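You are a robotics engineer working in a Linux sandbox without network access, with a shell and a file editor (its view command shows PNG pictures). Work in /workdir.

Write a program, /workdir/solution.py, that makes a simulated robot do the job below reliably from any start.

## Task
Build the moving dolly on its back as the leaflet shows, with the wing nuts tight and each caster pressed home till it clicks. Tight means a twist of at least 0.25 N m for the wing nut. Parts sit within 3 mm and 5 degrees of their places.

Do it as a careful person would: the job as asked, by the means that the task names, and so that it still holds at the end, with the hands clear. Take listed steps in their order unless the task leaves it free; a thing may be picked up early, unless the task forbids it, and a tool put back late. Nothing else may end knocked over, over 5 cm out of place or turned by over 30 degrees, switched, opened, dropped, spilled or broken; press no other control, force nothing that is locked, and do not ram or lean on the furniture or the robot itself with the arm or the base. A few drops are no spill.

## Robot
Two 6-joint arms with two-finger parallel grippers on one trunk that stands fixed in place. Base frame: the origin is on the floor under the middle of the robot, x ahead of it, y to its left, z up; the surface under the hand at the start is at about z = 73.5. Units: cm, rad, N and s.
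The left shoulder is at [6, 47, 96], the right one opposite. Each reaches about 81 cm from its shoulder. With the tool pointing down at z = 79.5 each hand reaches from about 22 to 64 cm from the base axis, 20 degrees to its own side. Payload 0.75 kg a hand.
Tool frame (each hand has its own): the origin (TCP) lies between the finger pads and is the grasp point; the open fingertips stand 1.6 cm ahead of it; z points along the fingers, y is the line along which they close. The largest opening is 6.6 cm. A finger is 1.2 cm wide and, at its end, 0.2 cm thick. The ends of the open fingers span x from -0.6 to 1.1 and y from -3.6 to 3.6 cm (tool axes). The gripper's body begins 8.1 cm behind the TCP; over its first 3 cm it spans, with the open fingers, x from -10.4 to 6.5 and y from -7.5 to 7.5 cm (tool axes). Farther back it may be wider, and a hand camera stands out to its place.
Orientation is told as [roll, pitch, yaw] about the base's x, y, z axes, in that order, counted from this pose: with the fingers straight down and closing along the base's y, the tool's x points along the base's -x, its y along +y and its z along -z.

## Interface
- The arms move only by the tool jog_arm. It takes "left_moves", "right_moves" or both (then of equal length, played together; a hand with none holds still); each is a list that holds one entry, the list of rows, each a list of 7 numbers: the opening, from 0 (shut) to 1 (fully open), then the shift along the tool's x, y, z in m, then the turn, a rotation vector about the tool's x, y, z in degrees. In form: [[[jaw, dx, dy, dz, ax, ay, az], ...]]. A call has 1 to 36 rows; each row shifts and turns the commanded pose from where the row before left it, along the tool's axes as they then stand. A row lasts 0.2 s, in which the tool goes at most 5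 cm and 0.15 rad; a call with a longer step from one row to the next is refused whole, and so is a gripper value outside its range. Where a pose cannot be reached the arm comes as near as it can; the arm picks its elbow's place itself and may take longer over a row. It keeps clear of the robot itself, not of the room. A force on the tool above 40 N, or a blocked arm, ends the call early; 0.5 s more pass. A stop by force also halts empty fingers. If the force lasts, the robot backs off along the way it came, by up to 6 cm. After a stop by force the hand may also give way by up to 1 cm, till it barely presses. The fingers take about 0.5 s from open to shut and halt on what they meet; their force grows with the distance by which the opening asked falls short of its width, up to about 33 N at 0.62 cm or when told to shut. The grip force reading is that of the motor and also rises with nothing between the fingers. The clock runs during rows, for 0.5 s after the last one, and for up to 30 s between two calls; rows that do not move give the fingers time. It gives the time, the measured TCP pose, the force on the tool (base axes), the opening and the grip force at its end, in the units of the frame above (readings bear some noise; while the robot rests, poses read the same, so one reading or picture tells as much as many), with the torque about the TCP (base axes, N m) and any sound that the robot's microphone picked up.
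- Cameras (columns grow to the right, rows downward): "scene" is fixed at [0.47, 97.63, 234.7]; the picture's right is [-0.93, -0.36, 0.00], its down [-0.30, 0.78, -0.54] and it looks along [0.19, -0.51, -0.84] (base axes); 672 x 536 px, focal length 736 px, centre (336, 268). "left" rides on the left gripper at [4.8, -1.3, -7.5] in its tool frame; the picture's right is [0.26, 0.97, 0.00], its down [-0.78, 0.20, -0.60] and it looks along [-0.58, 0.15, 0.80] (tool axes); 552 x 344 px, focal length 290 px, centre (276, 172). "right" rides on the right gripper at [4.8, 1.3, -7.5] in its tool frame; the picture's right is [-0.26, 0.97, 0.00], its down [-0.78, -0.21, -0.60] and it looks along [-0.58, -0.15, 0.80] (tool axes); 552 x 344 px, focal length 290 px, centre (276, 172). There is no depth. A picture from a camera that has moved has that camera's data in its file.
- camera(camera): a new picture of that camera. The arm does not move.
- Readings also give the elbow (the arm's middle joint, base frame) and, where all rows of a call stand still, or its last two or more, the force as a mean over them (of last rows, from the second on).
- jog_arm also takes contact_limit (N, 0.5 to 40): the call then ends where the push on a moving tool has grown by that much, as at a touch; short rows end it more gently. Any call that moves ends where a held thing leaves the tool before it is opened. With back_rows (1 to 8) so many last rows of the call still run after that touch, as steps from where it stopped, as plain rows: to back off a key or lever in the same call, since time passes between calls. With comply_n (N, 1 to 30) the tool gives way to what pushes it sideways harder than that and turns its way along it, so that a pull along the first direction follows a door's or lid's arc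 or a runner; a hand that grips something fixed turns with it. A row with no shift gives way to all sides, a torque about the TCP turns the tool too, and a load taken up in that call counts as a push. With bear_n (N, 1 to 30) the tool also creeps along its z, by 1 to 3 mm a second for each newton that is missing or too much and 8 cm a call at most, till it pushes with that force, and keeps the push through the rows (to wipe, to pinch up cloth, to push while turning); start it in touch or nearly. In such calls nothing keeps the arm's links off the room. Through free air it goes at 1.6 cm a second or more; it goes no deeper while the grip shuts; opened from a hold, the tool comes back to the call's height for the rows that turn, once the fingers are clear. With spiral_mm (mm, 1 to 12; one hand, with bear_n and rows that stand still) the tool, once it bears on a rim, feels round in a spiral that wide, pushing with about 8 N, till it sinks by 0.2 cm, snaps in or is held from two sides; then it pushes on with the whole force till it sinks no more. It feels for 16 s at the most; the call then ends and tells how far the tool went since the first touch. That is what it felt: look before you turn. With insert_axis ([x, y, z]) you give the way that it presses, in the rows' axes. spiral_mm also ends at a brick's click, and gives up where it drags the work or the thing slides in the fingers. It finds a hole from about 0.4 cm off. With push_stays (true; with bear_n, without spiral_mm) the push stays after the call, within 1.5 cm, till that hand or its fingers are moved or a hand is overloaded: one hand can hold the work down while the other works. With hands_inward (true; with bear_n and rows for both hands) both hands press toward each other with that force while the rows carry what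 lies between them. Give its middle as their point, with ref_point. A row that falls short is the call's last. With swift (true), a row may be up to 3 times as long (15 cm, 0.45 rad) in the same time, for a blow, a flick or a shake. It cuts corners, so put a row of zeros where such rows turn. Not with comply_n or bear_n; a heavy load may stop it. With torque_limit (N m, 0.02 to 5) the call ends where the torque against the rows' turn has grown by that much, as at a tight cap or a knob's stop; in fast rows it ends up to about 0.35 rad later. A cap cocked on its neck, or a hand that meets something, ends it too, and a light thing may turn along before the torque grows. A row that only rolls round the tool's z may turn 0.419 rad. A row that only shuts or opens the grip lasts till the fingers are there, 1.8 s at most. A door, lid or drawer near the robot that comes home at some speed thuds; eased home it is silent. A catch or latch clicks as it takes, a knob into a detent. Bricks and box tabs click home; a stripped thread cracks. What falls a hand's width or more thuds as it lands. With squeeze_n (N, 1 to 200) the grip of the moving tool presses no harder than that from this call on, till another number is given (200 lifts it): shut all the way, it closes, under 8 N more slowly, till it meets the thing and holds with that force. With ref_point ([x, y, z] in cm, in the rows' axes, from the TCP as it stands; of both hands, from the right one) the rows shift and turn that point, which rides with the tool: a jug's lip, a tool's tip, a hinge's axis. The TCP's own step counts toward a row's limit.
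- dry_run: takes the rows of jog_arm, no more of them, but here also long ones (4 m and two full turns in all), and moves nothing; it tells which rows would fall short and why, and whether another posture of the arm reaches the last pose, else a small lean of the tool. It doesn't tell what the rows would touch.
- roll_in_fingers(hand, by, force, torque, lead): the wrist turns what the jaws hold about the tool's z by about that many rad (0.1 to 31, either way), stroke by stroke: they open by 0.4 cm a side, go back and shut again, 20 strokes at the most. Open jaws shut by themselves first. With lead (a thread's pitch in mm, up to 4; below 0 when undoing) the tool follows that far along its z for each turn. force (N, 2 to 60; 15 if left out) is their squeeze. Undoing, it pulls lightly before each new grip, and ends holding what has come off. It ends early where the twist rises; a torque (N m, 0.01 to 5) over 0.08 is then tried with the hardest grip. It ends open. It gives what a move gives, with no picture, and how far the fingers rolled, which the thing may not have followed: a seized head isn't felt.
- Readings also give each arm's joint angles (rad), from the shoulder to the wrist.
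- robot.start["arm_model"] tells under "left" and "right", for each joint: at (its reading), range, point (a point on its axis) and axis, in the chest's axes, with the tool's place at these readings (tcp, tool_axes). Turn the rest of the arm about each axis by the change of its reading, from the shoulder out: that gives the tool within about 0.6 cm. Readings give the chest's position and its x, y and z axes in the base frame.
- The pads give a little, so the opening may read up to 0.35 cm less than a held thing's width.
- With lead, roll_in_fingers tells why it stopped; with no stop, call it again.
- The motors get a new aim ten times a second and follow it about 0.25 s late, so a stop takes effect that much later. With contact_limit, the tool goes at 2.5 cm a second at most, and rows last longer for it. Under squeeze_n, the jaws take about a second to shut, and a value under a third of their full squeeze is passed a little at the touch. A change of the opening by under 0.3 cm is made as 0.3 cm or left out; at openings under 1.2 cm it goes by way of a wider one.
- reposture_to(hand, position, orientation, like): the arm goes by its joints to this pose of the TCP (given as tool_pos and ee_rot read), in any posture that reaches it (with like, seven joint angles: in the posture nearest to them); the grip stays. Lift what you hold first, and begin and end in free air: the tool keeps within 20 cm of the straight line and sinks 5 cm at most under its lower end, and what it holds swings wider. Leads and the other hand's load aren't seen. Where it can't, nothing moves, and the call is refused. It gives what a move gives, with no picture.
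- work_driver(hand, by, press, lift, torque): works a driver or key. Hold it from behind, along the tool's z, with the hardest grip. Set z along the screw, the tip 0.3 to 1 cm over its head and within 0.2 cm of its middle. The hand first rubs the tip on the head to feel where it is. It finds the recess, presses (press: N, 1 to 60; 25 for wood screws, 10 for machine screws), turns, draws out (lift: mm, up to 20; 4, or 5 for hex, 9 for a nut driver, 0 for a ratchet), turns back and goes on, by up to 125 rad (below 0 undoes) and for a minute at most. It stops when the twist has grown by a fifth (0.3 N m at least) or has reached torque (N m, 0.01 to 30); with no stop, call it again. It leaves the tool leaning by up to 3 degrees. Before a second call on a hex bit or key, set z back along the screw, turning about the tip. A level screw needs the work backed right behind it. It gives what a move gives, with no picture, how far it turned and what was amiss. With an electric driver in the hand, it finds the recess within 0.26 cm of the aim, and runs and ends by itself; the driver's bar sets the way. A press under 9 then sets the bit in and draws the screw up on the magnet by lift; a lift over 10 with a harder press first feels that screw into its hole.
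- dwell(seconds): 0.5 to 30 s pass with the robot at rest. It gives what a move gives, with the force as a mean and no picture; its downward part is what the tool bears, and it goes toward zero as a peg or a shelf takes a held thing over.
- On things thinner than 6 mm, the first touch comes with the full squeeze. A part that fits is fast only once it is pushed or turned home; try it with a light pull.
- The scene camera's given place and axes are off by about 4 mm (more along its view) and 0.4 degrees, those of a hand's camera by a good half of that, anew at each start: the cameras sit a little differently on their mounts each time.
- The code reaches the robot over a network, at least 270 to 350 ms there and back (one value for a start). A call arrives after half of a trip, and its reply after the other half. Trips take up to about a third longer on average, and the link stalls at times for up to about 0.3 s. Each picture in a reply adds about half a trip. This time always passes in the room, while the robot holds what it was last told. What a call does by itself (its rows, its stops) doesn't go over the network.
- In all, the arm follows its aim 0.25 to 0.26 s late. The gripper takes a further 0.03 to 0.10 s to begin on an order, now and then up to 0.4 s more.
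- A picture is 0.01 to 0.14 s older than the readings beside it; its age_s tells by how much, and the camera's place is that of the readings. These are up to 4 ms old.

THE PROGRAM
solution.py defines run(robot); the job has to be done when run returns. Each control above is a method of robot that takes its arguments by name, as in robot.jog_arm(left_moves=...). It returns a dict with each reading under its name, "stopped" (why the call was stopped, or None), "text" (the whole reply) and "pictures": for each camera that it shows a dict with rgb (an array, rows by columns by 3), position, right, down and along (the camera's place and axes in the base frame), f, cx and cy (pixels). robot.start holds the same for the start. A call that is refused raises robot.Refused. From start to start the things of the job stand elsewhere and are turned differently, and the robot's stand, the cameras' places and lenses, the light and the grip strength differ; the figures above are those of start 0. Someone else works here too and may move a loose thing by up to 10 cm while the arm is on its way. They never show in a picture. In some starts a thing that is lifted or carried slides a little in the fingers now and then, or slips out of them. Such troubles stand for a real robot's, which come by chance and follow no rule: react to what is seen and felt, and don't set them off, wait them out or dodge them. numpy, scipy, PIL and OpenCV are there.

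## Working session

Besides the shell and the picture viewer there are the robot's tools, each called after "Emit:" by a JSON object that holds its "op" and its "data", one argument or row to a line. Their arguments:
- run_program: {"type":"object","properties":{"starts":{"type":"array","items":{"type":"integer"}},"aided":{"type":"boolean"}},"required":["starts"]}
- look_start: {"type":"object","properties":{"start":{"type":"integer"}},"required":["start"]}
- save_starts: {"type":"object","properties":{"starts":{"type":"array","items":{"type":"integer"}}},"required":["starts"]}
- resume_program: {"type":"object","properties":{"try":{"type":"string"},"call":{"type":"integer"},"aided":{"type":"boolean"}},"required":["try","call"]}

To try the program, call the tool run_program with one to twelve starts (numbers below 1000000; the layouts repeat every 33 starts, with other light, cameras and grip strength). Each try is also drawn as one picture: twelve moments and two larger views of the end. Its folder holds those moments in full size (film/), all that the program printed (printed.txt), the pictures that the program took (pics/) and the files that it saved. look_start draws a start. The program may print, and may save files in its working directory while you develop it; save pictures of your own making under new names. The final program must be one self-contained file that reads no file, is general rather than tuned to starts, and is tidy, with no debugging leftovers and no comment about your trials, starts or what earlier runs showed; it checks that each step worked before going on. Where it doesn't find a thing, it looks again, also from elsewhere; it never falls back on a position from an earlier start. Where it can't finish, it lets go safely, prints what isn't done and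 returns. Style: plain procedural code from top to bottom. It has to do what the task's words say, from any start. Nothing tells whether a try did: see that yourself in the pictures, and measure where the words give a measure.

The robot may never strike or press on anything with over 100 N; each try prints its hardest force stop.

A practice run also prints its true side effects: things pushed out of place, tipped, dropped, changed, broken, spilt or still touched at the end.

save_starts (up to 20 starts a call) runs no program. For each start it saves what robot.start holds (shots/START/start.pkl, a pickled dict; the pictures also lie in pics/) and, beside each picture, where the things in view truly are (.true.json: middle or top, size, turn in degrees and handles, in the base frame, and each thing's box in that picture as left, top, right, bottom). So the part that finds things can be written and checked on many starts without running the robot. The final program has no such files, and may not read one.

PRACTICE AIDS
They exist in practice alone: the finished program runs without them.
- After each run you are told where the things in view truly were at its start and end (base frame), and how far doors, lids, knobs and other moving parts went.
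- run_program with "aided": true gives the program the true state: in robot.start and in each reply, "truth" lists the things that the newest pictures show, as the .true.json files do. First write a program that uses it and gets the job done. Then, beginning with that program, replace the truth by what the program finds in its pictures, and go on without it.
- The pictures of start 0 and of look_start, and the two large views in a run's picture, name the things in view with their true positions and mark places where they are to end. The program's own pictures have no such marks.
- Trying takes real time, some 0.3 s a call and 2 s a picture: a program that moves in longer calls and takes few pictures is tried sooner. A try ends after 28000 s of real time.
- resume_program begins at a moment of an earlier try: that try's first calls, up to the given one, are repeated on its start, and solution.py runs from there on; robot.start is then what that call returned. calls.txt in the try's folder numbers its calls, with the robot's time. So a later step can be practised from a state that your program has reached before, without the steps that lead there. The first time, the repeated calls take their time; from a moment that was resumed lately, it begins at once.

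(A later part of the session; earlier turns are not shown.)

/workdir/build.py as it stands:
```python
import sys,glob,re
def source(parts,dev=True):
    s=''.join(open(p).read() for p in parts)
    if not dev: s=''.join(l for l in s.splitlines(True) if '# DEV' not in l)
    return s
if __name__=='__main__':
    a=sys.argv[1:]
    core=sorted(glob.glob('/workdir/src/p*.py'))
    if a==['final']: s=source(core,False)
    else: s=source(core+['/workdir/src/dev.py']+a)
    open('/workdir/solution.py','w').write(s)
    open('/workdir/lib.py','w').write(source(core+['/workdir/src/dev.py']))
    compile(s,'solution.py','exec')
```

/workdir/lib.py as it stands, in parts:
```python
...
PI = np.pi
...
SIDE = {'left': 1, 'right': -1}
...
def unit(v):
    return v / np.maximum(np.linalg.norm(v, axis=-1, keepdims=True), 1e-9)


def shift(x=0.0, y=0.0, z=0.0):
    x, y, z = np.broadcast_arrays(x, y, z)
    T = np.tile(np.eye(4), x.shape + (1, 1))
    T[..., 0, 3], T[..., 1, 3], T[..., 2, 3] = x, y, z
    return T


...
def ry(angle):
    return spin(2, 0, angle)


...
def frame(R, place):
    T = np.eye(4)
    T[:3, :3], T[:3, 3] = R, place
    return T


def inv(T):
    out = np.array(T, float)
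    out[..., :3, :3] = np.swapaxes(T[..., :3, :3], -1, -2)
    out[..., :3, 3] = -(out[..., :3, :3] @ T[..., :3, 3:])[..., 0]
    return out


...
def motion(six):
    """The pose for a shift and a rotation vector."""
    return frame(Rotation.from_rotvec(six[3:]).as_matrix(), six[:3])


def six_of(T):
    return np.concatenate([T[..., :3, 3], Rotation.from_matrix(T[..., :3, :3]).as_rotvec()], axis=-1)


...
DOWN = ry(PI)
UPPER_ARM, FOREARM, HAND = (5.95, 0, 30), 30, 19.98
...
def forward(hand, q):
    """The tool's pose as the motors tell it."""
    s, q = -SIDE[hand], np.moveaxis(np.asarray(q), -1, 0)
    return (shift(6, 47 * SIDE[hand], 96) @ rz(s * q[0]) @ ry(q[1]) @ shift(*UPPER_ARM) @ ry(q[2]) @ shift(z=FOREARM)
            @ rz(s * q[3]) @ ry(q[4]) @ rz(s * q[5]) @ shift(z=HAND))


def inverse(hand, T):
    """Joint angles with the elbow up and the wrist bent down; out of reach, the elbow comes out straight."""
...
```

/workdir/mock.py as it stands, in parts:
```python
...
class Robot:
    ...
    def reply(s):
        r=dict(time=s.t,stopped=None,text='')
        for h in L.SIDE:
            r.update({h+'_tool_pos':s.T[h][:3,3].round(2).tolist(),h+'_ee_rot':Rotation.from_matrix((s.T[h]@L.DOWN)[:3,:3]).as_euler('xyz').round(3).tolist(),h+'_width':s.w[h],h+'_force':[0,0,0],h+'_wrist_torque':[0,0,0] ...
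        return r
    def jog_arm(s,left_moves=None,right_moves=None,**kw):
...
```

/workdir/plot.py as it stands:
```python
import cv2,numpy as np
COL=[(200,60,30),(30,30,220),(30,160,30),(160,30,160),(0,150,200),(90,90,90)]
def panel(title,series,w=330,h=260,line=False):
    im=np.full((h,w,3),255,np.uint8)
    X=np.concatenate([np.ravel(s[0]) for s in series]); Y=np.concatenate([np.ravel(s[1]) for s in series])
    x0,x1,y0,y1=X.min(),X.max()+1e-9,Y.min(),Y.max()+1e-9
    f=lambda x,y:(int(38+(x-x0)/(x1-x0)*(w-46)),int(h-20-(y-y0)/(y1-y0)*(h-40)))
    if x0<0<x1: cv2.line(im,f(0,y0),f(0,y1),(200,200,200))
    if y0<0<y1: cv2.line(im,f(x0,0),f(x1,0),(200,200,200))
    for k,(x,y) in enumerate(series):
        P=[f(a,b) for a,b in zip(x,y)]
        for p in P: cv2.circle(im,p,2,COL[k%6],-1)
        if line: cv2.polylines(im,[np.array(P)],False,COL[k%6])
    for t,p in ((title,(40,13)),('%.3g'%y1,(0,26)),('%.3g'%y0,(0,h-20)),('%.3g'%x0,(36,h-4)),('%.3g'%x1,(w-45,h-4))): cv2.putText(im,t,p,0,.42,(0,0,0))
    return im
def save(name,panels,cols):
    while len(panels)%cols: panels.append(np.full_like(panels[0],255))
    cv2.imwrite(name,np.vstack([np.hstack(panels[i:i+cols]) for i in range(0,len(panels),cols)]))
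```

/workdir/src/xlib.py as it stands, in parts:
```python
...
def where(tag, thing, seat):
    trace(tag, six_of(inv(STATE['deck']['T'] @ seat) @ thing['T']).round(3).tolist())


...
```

View /workdir/v/m.png

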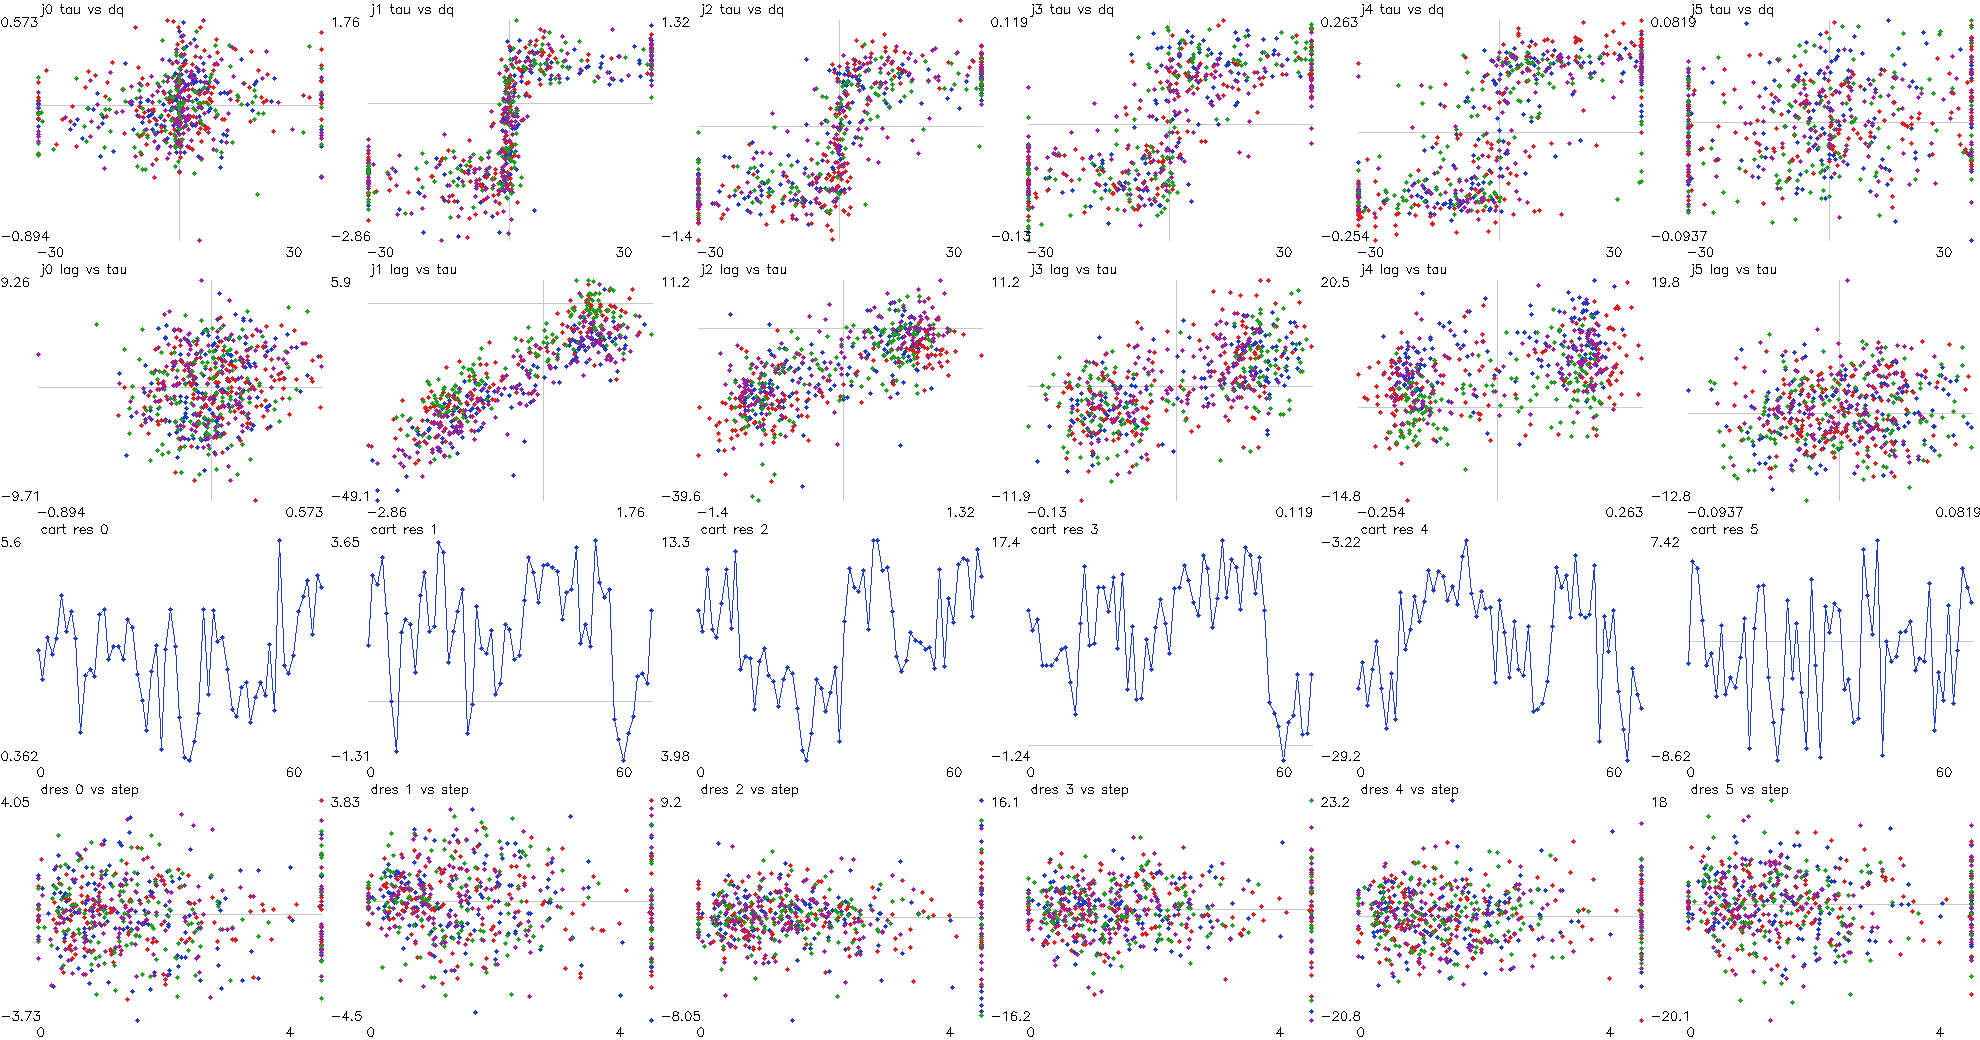

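```bash
cd /workdir/v && cat > id4.py <<'E'
from idlib import *
np.set_printoptions(precision=2)
for j in (0,1,2,3,4,5):
    R=[]
    for d in D:
        step=np.r_[0,np.linalg.norm(np.diff(forward(d['h'],d['cc'])[:,:3,3],axis=0),axis=1)]
        dc=np.vstack([np.zeros(6),np.diff(d['cc'],axis=0)])
        for i in range(2,len(step)):
            if (dc[i,j]*d['dq'][i-1,j]>0 or step[i]<1e-6) and abs(d['dq'][i-1,j])>0.005 and d['dq'][i-1,j]*dc[i-1,j]>0: R.append((step[i],(d['dq'][i,j]-dc[i,j])*1e3*np.sign(d['dq'][i-1,j]),d['n'][i],abs(dc[i,j])*1e3))
    R=np.array(R)
    f=lambda m:'%d:%.1f±%.1f'%(m.sum(),R[m,1].mean(),R[m,1].std())
    print(j,'by step',[f((R[:,0]>=a)&(R[:,0]<b)) for a,b in ((0,1e-6),(1e-6,.4),(.4,.8),(.8,1.5),(1.5,5),(5,99))],'by n',[f((R[:,2]==n)&(R[:,0]<5)&(R[:,0]>1e-6)) for n in (2,4,8)])
    print('   by own',[f((R[:,3]>=a)&(R[:,3]<b)) for a,b in ((1e-3,3),(3,6),(6,12),(12,25),(25,70))])
# periodicity in own joint angle
P=[]
for j in range(6):
    S=[]
    for d in D:
        r=d['e'][:,j]-d['x'][6+j]*np.sign(d['dq'][:,j]); m=abs(d['dq'][:,j])>0.003
        ep=(np.arange(len(r))-1)//10
        for e in np.unique(ep):
            if (m&(ep==e)).any(): r[ep==e]-=r[m&(ep==e)].mean()
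        w=np.arange(10,1500,.5); S.append((w,abs(np.exp(1j*w[:,None]*d['q'][m,j])@r[m])/m.sum()*2e3))
    P.append(panel('spec j%d'%j,[(S[0][0],np.mean([s[1] for s in S],axis=0))],w=500))
save('/workdir/v/m.png',P,3)
E
python id4.py
```

```text
0 by step ['20:0.2±0.4', '28:0.1±2.0', '35:-0.8±1.6', '41:-0.5±2.9', '49:-1.5±3.1', '11:0.9±3.3'] by n ['86:-0.7±2.3', '43:-1.1±3.2', '24:-0.3±2.4']
   by own ['47:0.1±1.8', '41:-0.9±2.2', '39:-0.5±3.1', '21:-2.4±2.3', '6:-3.5±4.0']
1 by step ['20:1.1±1.2', '25:0.8±2.9', '32:0.4±3.3', '27:-1.3±3.3', '41:1.4±4.1', '7:3.5±6.7'] by n ['59:0.2±3.1', '37:0.7±4.6', '28:0.6±3.4']
   by own ['23:1.7±2.0', '23:1.8±3.4', '31:0.3±3.3', '22:-2.5±3.5', '27:1.0±4.2']
2 by step ['20:2.1±1.8', '33:0.6±4.2', '31:-0.6±4.0', '42:-0.8±6.2', '44:-0.7±6.1', '9:-3.4±8.4'] by n ['74:-1.2±5.2', '35:-0.6±5.5', '39:1.0±5.4']
   by own ['20:2.3±3.8', '20:-0.2±4.6', '43:0.6±4.7', '36:-1.0±4.3', '31:-3.4±7.0']
3 by step ['19:0.9±1.2', '33:0.9±3.2', '51:-0.3±2.8', '47:-0.2±3.1', '53:-0.1±3.1', '12:-1.1±2.8'] by n ['102:0.0±3.0', '47:-0.4±3.0', '32:0.5±3.3']
   by own ['31:1.1±2.2', '33:0.3±3.4', '49:-0.1±3.4', '44:-0.1±2.5', '30:-1.1±3.2']
4 by step ['20:1.5±2.4', '36:0.3±4.1', '49:0.6±3.9', '41:-1.1±5.8', '58:-1.2±4.5', '13:0.4±4.3'] by n ['95:-0.2±4.8', '53:-0.8±4.6', '35:-0.2±4.6']
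   by own ['33:2.0±3.4', '39:0.2±4.5', '32:-1.5±4.3', '54:-0.6±4.9', '27:-2.6±5.0']
5 by step ['20:0.9±1.6', '27:0.4±4.6', '52:0.3±4.9', '49:0.3±4.8', '56:-0.4±5.5', '15:-0.3±5.9'] by n ['93:0.8±4.9', '46:-0.2±5.0', '43:-0.9±4.9']
   by own ['22:2.4±4.1', '35:1.0±4.6', '57:-0.1±4.8', '45:-0.7±4.7', '24:-1.0±6.3']
```

View /workdir/v/m.png

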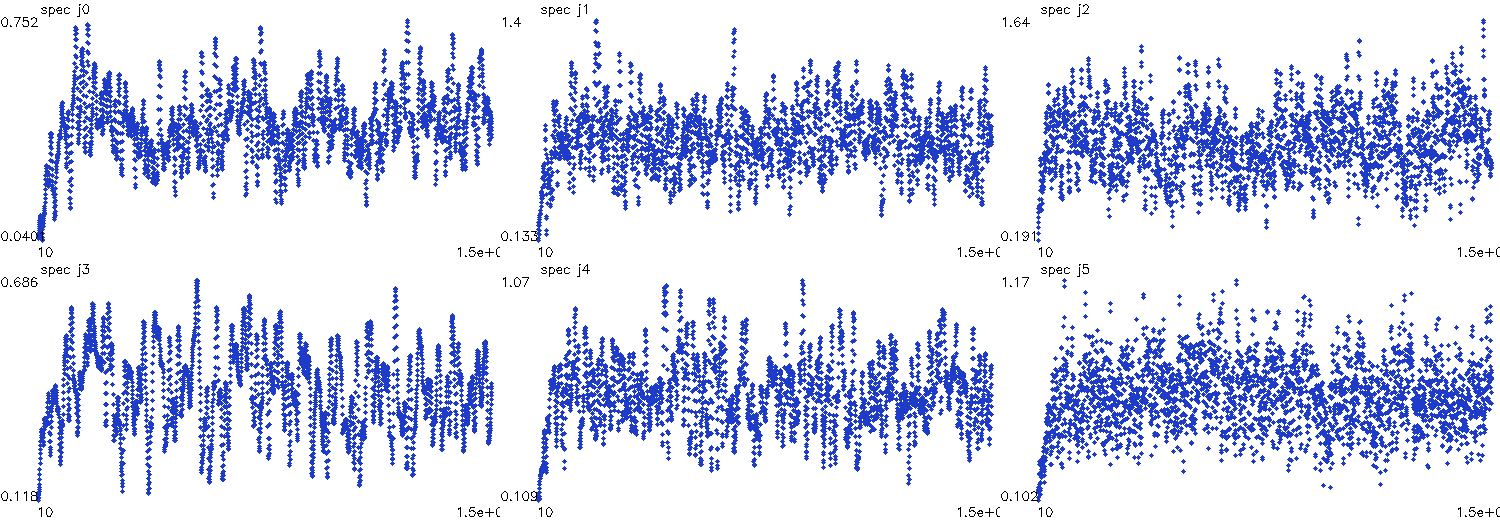

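```bash
cd /workdir && cat > src/x5.py <<'E'


def run(robot):
    def told(reply, hand):
        return frame(Rotation.from_euler('xyz', reply[hand + '_ee_rot']).as_matrix(), reply[hand + '_tool_pos']) @ DOWN
    def row(y=0, z=0, roll=0):
        return [1.0, 0, y / 100, z / 100, 0, 0, roll]
    variants = {
        'y .01': ([row(.01)], {}), 'y .03': ([row(.03)], {}), 'y .1': ([row(.1)], {}), 'y .3': ([row(.3)], {}),
        'y .3 in 10': ([row(.03)] * 10, {}), 'y .3 still': ([row(.3)] + [row()] * 3, {}), 'y .3 tiny': ([row(.3)] + [row(.004)] * 3, {}),
        'y .3 contact': ([row(.3)], dict(contact_limit=30)), 'z .1': ([row(z=.1)], {}), 'z .5': ([row(z=.25)] * 2, {}), 'roll': ([row(roll=1.0)], {}), 'roll tiny': ([row(roll=.05)], {})}
    last = None
    for name, (rows, kw) in variants.items():
        first = [row(-.6 if last is None else -1.5)] * 2 + [row(.6)] * 2 if name[0] == 'y' else [row(z=-1.5)] * 2 + [row(z=.5)] * 2
        r = robot.jog_arm(left_moves=[first], right_moves=[first])
        D = []
        for k in range(9):
            n = robot.jog_arm(left_moves=[rows], right_moves=[rows], **kw)
            D += [six_of(inv(told(r, h)) @ told(n, h)) * [10, 10, 10, 1e3, 1e3, 1e3] for h in SIDE]
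            r = n
        last = name
        print('%-13s' % name, np.mean(D, axis=0).round(1), np.std(D, axis=0).round(1))
E
python build.py src/x5.py
```

```text
(no output)
```

Emit:
{"op": "run_program", "data": {
  "starts": [3],
  "aided": true
}}

```text
start 3: the program ran to its end; ended at 165 s after 120 calls; force stops 0; side effects: none; picture: runs/014_start3/film.png
truly, at the start (base frame, cm): dolly deck middle [47.0, 3.0, 76.1], turned -90.0 degrees; dolly spine middle [28.0, 5.4, 74.3], turned -85.0 degrees; dolly rail middle [47.2, 30.4, 75.7], turned 98.0 degrees; dolly rail middle [53.8, 50.1, 75.7], turned -132.0 degrees; bumper ring middle [60.9, -49.6, 74.2], turned -67.0 degrees; bumper ring middle [42.9, -28.9, 74.2], turned -96.0 degrees; bumper ring middle [51.8, -29.2, 74.2], turned -90.0 degrees; bumper ring middle [63.2, -24.6, 74.2], turned -29.0 degrees; wing nut middle [28.8, -22.1, 74.7], turned 13.0 degrees; stem caster middle [29.9, -47.4, 75.1], turned 169.0 degrees; stem caster middle [41.2, -44.4, 75.2], turned -129.0 degrees; wing nut middle [54.2, -48.0, 74.7], turned -93.0 degrees; stem caster middle [52.6, -20.5, 75.1], turned 27.0 degrees; wing nut middle [72.3, -33.9, 74.7], turned 62.0 degrees; stem caster middle [58.6, -37.0, 78.6], turned 90.0 degrees; caster stand middle [47.5, -38.0, 75.2], turned -90.0 degrees
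truly, at the end (base frame, cm): dolly deck middle [47.0, 3.0, 76.1], turned -90.0 degrees; dolly spine middle [28.0, 5.4, 74.3], turned -85.0 degrees; dolly rail middle [47.2, 30.4, 75.7], turned 98.0 degrees; dolly rail middle [53.8, 50.1, 75.7], turned -132.0 degrees; bumper ring middle [60.9, -49.6, 74.2], turned -67.0 degrees; bumper ring middle [42.9, -28.9, 74.2], turned -96.0 degrees; bumper ring middle [51.8, -29.2, 74.2], turned -90.0 degrees; bumper ring middle [63.2, -24.6, 74.2], turned -29.0 degrees; wing nut middle [28.8, -22.1, 74.7], turned 13.0 degrees; stem caster middle [29.9, -47.4, 75.1], turned 169.0 degrees; stem caster middle [41.2, -44.4, 75.2], turned -129.0 degrees; wing nut middle [54.2, -48.0, 74.7], turned -93.0 degrees; stem caster middle [52.6, -20.5, 75.1], turned 27.0 degrees; wing nut middle [72.3, -33.9, 74.7], turned 62.0 degrees; stem caster middle [58.6, -37.0, 78.6], turned 90.0 degrees; caster stand middle [47.5, -38.0, 75.2], turned -90.0 degrees
y .01         [-0.   0.1 -0.1 -0.  -0.2  0.1] [0.1 0.3 0.3 1.  0.5 0.7]
y .03         [-0.   0.3 -0.1 -0.  -0.3  0.1] [0.2 0.3 0.2 0.6 0.8 0.6]
y .1          [ 0.   0.9 -0.1 -0.1 -0.2 -0.1] [0.4 0.6 0.5 0.2 0.8 0.7]
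y .3          [ 0.2  3.  -0.3  0.  -0.8 -0. ] [0.5 0.5 0.6 1.1 1.2 0.8]
y .3 in 10    [ 0.   2.8 -0.2 -0.  -0.6  0.1] [0.5 0.6 0.7 0.7 1.2 0.6]
y .3 still    [ 0.   3.  -0.2  0.1 -0.6 -0.1] [0.5 0.6 0.7 1.2 1.8 0.8]
y .3 tiny     [ 0.1  3.1 -0.2 -0.2 -0.8  0.1] [0.4 0.6 1.  1.1 1.5 0.9]
y .3 contact  [ 0.1  2.9 -0.3  0.1 -0.7  0.1] [0.7 0.5 0.6 1.2 1.7 1.3]
z .1          [ 0.   0.1  0.7  0.2 -0.3  0. ] [0.3 0.3 0.8 1.7 1.8 0.3]
z .5          [-0.   0.   4.1  0.5 -1.3 -0. ] [0.4 0.3 1.1 2.1 1.7 0.3]
roll          [ 0.1  0.1  0.1 -0.2 -0.1 17. ] [0.3 0.3 0.3 1.5 1.5 3.8]
roll tiny     [ 0.1  0.   0.2 -0.  -0.   0.8] [0.3 0.3 0.5 1.5 1.  1.7]
```

```bash
cd /workdir/v && cat > id5.py <<'E'
from idlib import *
np.set_printoptions(precision=2)
K=np.array([8,10,9,36,20,20])/1e3
P=[[] for _ in range(6)]
def dem(A,EP):
    A=A.copy()
    for e in np.unique(EP): A[EP==e]-=A[EP==e].mean(0)
    return A
for d in D:
    h=d['h']; C=forward(h,d['c']); C0=C[0]; T0=C0.copy(); T0[:3,:3]=DOWN[:3,:3]
    Ct=T0@inv(C0)@C
    eul=lambda T:Rotation.from_matrix((T@DOWN)[:,:3,:3]).as_euler('xyz')
    qq=d['q']+d['x'][6:12]*np.tanh(d['dq']/0.002)
    Tm=forward(h,qq); ep=(np.arange(len(C))-1)//10
    cmd=np.c_[Ct[:,:3,3]/100,eul(Ct)]; r=dem(np.c_[Tm[:,:3,3]/100,eul(Tm)]-cmd,ep)
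    for j in range(6):
        w=np.arange(100,8000,5.) if j<3 else np.arange(50,3000,1.)
        P[j].append((w,abs(np.exp(1j*w[:,None]*cmd[:,j])@r[:,j])/len(r)*2e3))
save('/workdir/v/m.png',[panel('spec %d'%j,[(p[0][0],np.mean([s[1] for s in p],axis=0))],w=500) for j,p in enumerate(P)],3)
for p in P:
    m=np.mean([s[1] for s in p],axis=0); print(2*PI/p[0][0][m.argmax()],m.max(),m.mean())
E
python id5.py
```

```text
0.002836652508884689 0.31708670796046806 0.16604828907866606
0.0013468778793525372 0.25696432274441894 0.1383028968205845
0.007222052077217915 0.6180013586137689 0.32873072877405235
0.002806246229200351 1.4070841450633473 0.7400702946882844
0.006763385691258973 1.3607940799685088 0.6920273125211623
0.0023418506549308933 1.046576395042672 0.475628962847735
```

```bash
cd /workdir/v && cat > id6.py <<'E'
from idlib import *
np.set_printoptions(precision=2)
def levers(h,q):
    """vertical lever (m) of elbow, wrist, tcp, and tool-x offset about each joint"""
    def pts(q):
        T=forward(h,q); el=(ry(q[:,1])@shift(*UPPER_ARM))[:,2,3]
        w=T[:,2,3]-HAND*T[:,2,2]
        return np.stack([el,w-el,HAND*T[:,2,2],10*T[:,2,0]],-1)/100
    return np.stack([(pts(q+1e-5*np.eye(6)[j])-pts(q))/1e-5 for j in range(6)],1)
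for d in D:
    T=forward(d['h'],d['q']); F,M=d['W'][:,:3],d['W'][:,3:]
    d['tau']=-np.einsum('nij,ni->nj',d['J'],np.c_[F,M-np.cross(T[:,:3,2]*HAND/100,F)]); d['L']=levers(d['h'],d['q'])
    d['mv']=abs(d['dq'])>0.004
# torque at the band's edges
for j in range(6):
    L=np.vstack([d['L'][d['mv'][:,j],j] for d in D]); s=np.concatenate([np.sign(d['dq'][d['mv'][:,j],j]) for d in D]); y=np.concatenate([d['tau'][d['mv'][:,j],j] for d in D])
    G=-(L@[1,.7,.3,0]); X=np.c_[s,s*abs(G),G]
    b=np.linalg.lstsq(X,y,rcond=None)[0]; print('tau',j,b.round(3),'res %.3f'%(y-X@b).std(),'G',np.percentile(G,[5,50,95]), 'per run f',[round((d['tau'][d['mv'][:,j],j]*np.sign(d['dq'][d['mv'][:,j],j])).mean(),2) for d in D])
def res(x,out=False):
    R=[]
    for k,d in enumerate(D):
        h=d['h']; C=forward(h,d['c']); e=inverse(h,C[0]@motion(x[6*k:6*k+6]/[1,1,1,100,100,100])@inv(C[0])@C)-d['q']
        p=x[24:30]; w=np.r_[x[30:33],x[33]]; kap=np.r_[0,1,x[34:37],0]; 
        G=d['L']@w; r=e*1e3-(p+np.r_[0,x[37:39],0,0,0]*abs(G))*np.sign(d['dq'])-kap*G
        R.append(np.where(d['mv'],r,np.nan)); d['e2']=e*1e3-kap*G
    R=np.vstack(R)
    return R if out else np.r_[R[~np.isnan(R)],x[:24]*.5]
x=np.zeros(39); x[30:33]=30; x[34:37]=1
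r=least_squares(res,x); x=r.x
print(x[:24].reshape(4,6)); print('play',x[24:30],'weights',x[30:34],'kappa',x[34:37],'play/sag',x[37:39]); print(np.nanstd(res(x,True),axis=0))
for j in range(6):
    e=np.concatenate([d['e2'][:,j] for d in D]); t=np.concatenate([d['tau'][:,j] for d in D]); b=np.polyfit(t,e,1); print('K',j,b,(e-np.polyval(b,t)).std())
E
python id6.py
```

```text
tau 0 [0.05 0.   0.  ] res 0.199 G [ 0.  0. -0.] per run f [np.float64(0.03), np.float64(0.07), np.float64(0.06), np.float64(0.04)]
tau 1 [ 0.31  2.95 -1.32] res 0.312 G [0.21 0.31 0.45] per run f [np.float64(1.15), np.float64(1.34), np.float64(1.2), np.float64(1.3)]
tau 2 [ 0.93 -1.54 -0.48] res 0.305 G [0.15 0.18 0.21] per run f [np.float64(0.61), np.float64(0.84), np.float64(0.57), np.float64(0.64)]
tau 3 [ 0.05  0.45 -0.54] res 0.033 G [-0.01 -0.    0.01] per run f [np.float64(0.06), np.float64(0.06), np.float64(0.06), np.float64(0.04)]
tau 4 [ 0.13 -0.32  0.39] res 0.085 G [-0.02 -0.    0.01] per run f [np.float64(0.13), np.float64(0.14), np.float64(0.1), np.float64(0.13)]
tau 5 [0.01 0.   0.  ] res 0.035 G [-0. -0.  0.] per run f [np.float64(0.01), np.float64(0.01), np.float64(0.01), np.float64(0.0)]
[[-0.06 -0.09 -1.03  2.02 -1.13 -0.03]
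 [-0.17  0.11 -0.73 -1.08 -1.41  0.09]
 [-0.12 -0.09 -0.81  1.65 -1.37 -0.07]
 [-0.11  0.09 -0.42 -0.99 -1.45  0.07]]
play [2.01 5.51 3.44 2.6  2.52 2.58] weights [44.68 32.79 24.59 -1.22] kappa [0.86 1.95 0.45] play/sag [0.43 0.29]
[2.48 4.32 6.12 2.8  4.46 4.18]
K 0 [2.41 0.05] 3.090722749924762
K 1 [8.93 3.46] 4.5187222666824045
K 2 [8.53 0.82] 5.594203626755453
K 3 [34.83  0.01] 3.13634587175649
K 4 [15.95  0.07] 4.62977938394568
K 5 [14.37  0.24] 4.874440334336943
```

```bash
cd /workdir/v && cat >> id6.py <<'E'
print('--- residual along the last direction')
K=np.array([0,10,10,36,18,0])/1e3
A=[]
for k,d in enumerate(D):
    h=d['h']; C=forward(h,d['c']); Ct=C[0]@motion(x[6*k:6*k+6]/[1,1,1,100,100,100])@inv(C[0])@C
    aim=forward(h,d['q']+K*d['tau']+np.r_[0,1,x[34:37],0]*(d['L']@x[30:34])/1e3)
    rp=(Ct[:,:3,3]-aim[:,:3,3])*10; rr=Rotation.from_matrix(Ct[:,:3,:3]@aim[:,:3,:3].transpose(0,2,1)).as_rotvec()*1e3
    ep=(np.arange(len(C))-1)//10
    for e in np.unique(ep): rp[ep==e]-=rp[ep==e].mean(0); rr[ep==e]-=rr[ep==e].mean(0)
    dp=np.diff(Ct[:,:3,3],axis=0); dr=Rotation.from_matrix(Ct[1:,:3,:3]@Ct[:-1,:3,:3].transpose(0,2,1)).as_rotvec()
    A.append(np.c_[rp[1:],rr[1:],dp,dr])
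A=np.vstack(A); A=A[np.linalg.norm(A[:,6:9],axis=1)>1e-4]
P=[]
for name,r,u in (('pos',A[:,:3],unit(A[:,6:9])),('rot',A[:,3:6],unit(A[:,9:]))):
    par=(r*u).sum(1); perp=r-par[:,None]*u
    print(name,'along %.2f±%.2f'%(par.mean(),par.std()),'across sd per axis %.2f'%np.sqrt((perp**2).sum(1).mean()/2))
    for i in range(3): P.append(panel(name+str(i),[(u[:,i],r[:,i])],w=450))
save('/workdir/v/m.png',P,3)
E
python id6.py | tail -3
```

```text
--- residual along the last direction
pos along 0.08±1.31 across sd per axis 1.12
rot along 2.34±3.77 across sd per axis 3.20
```

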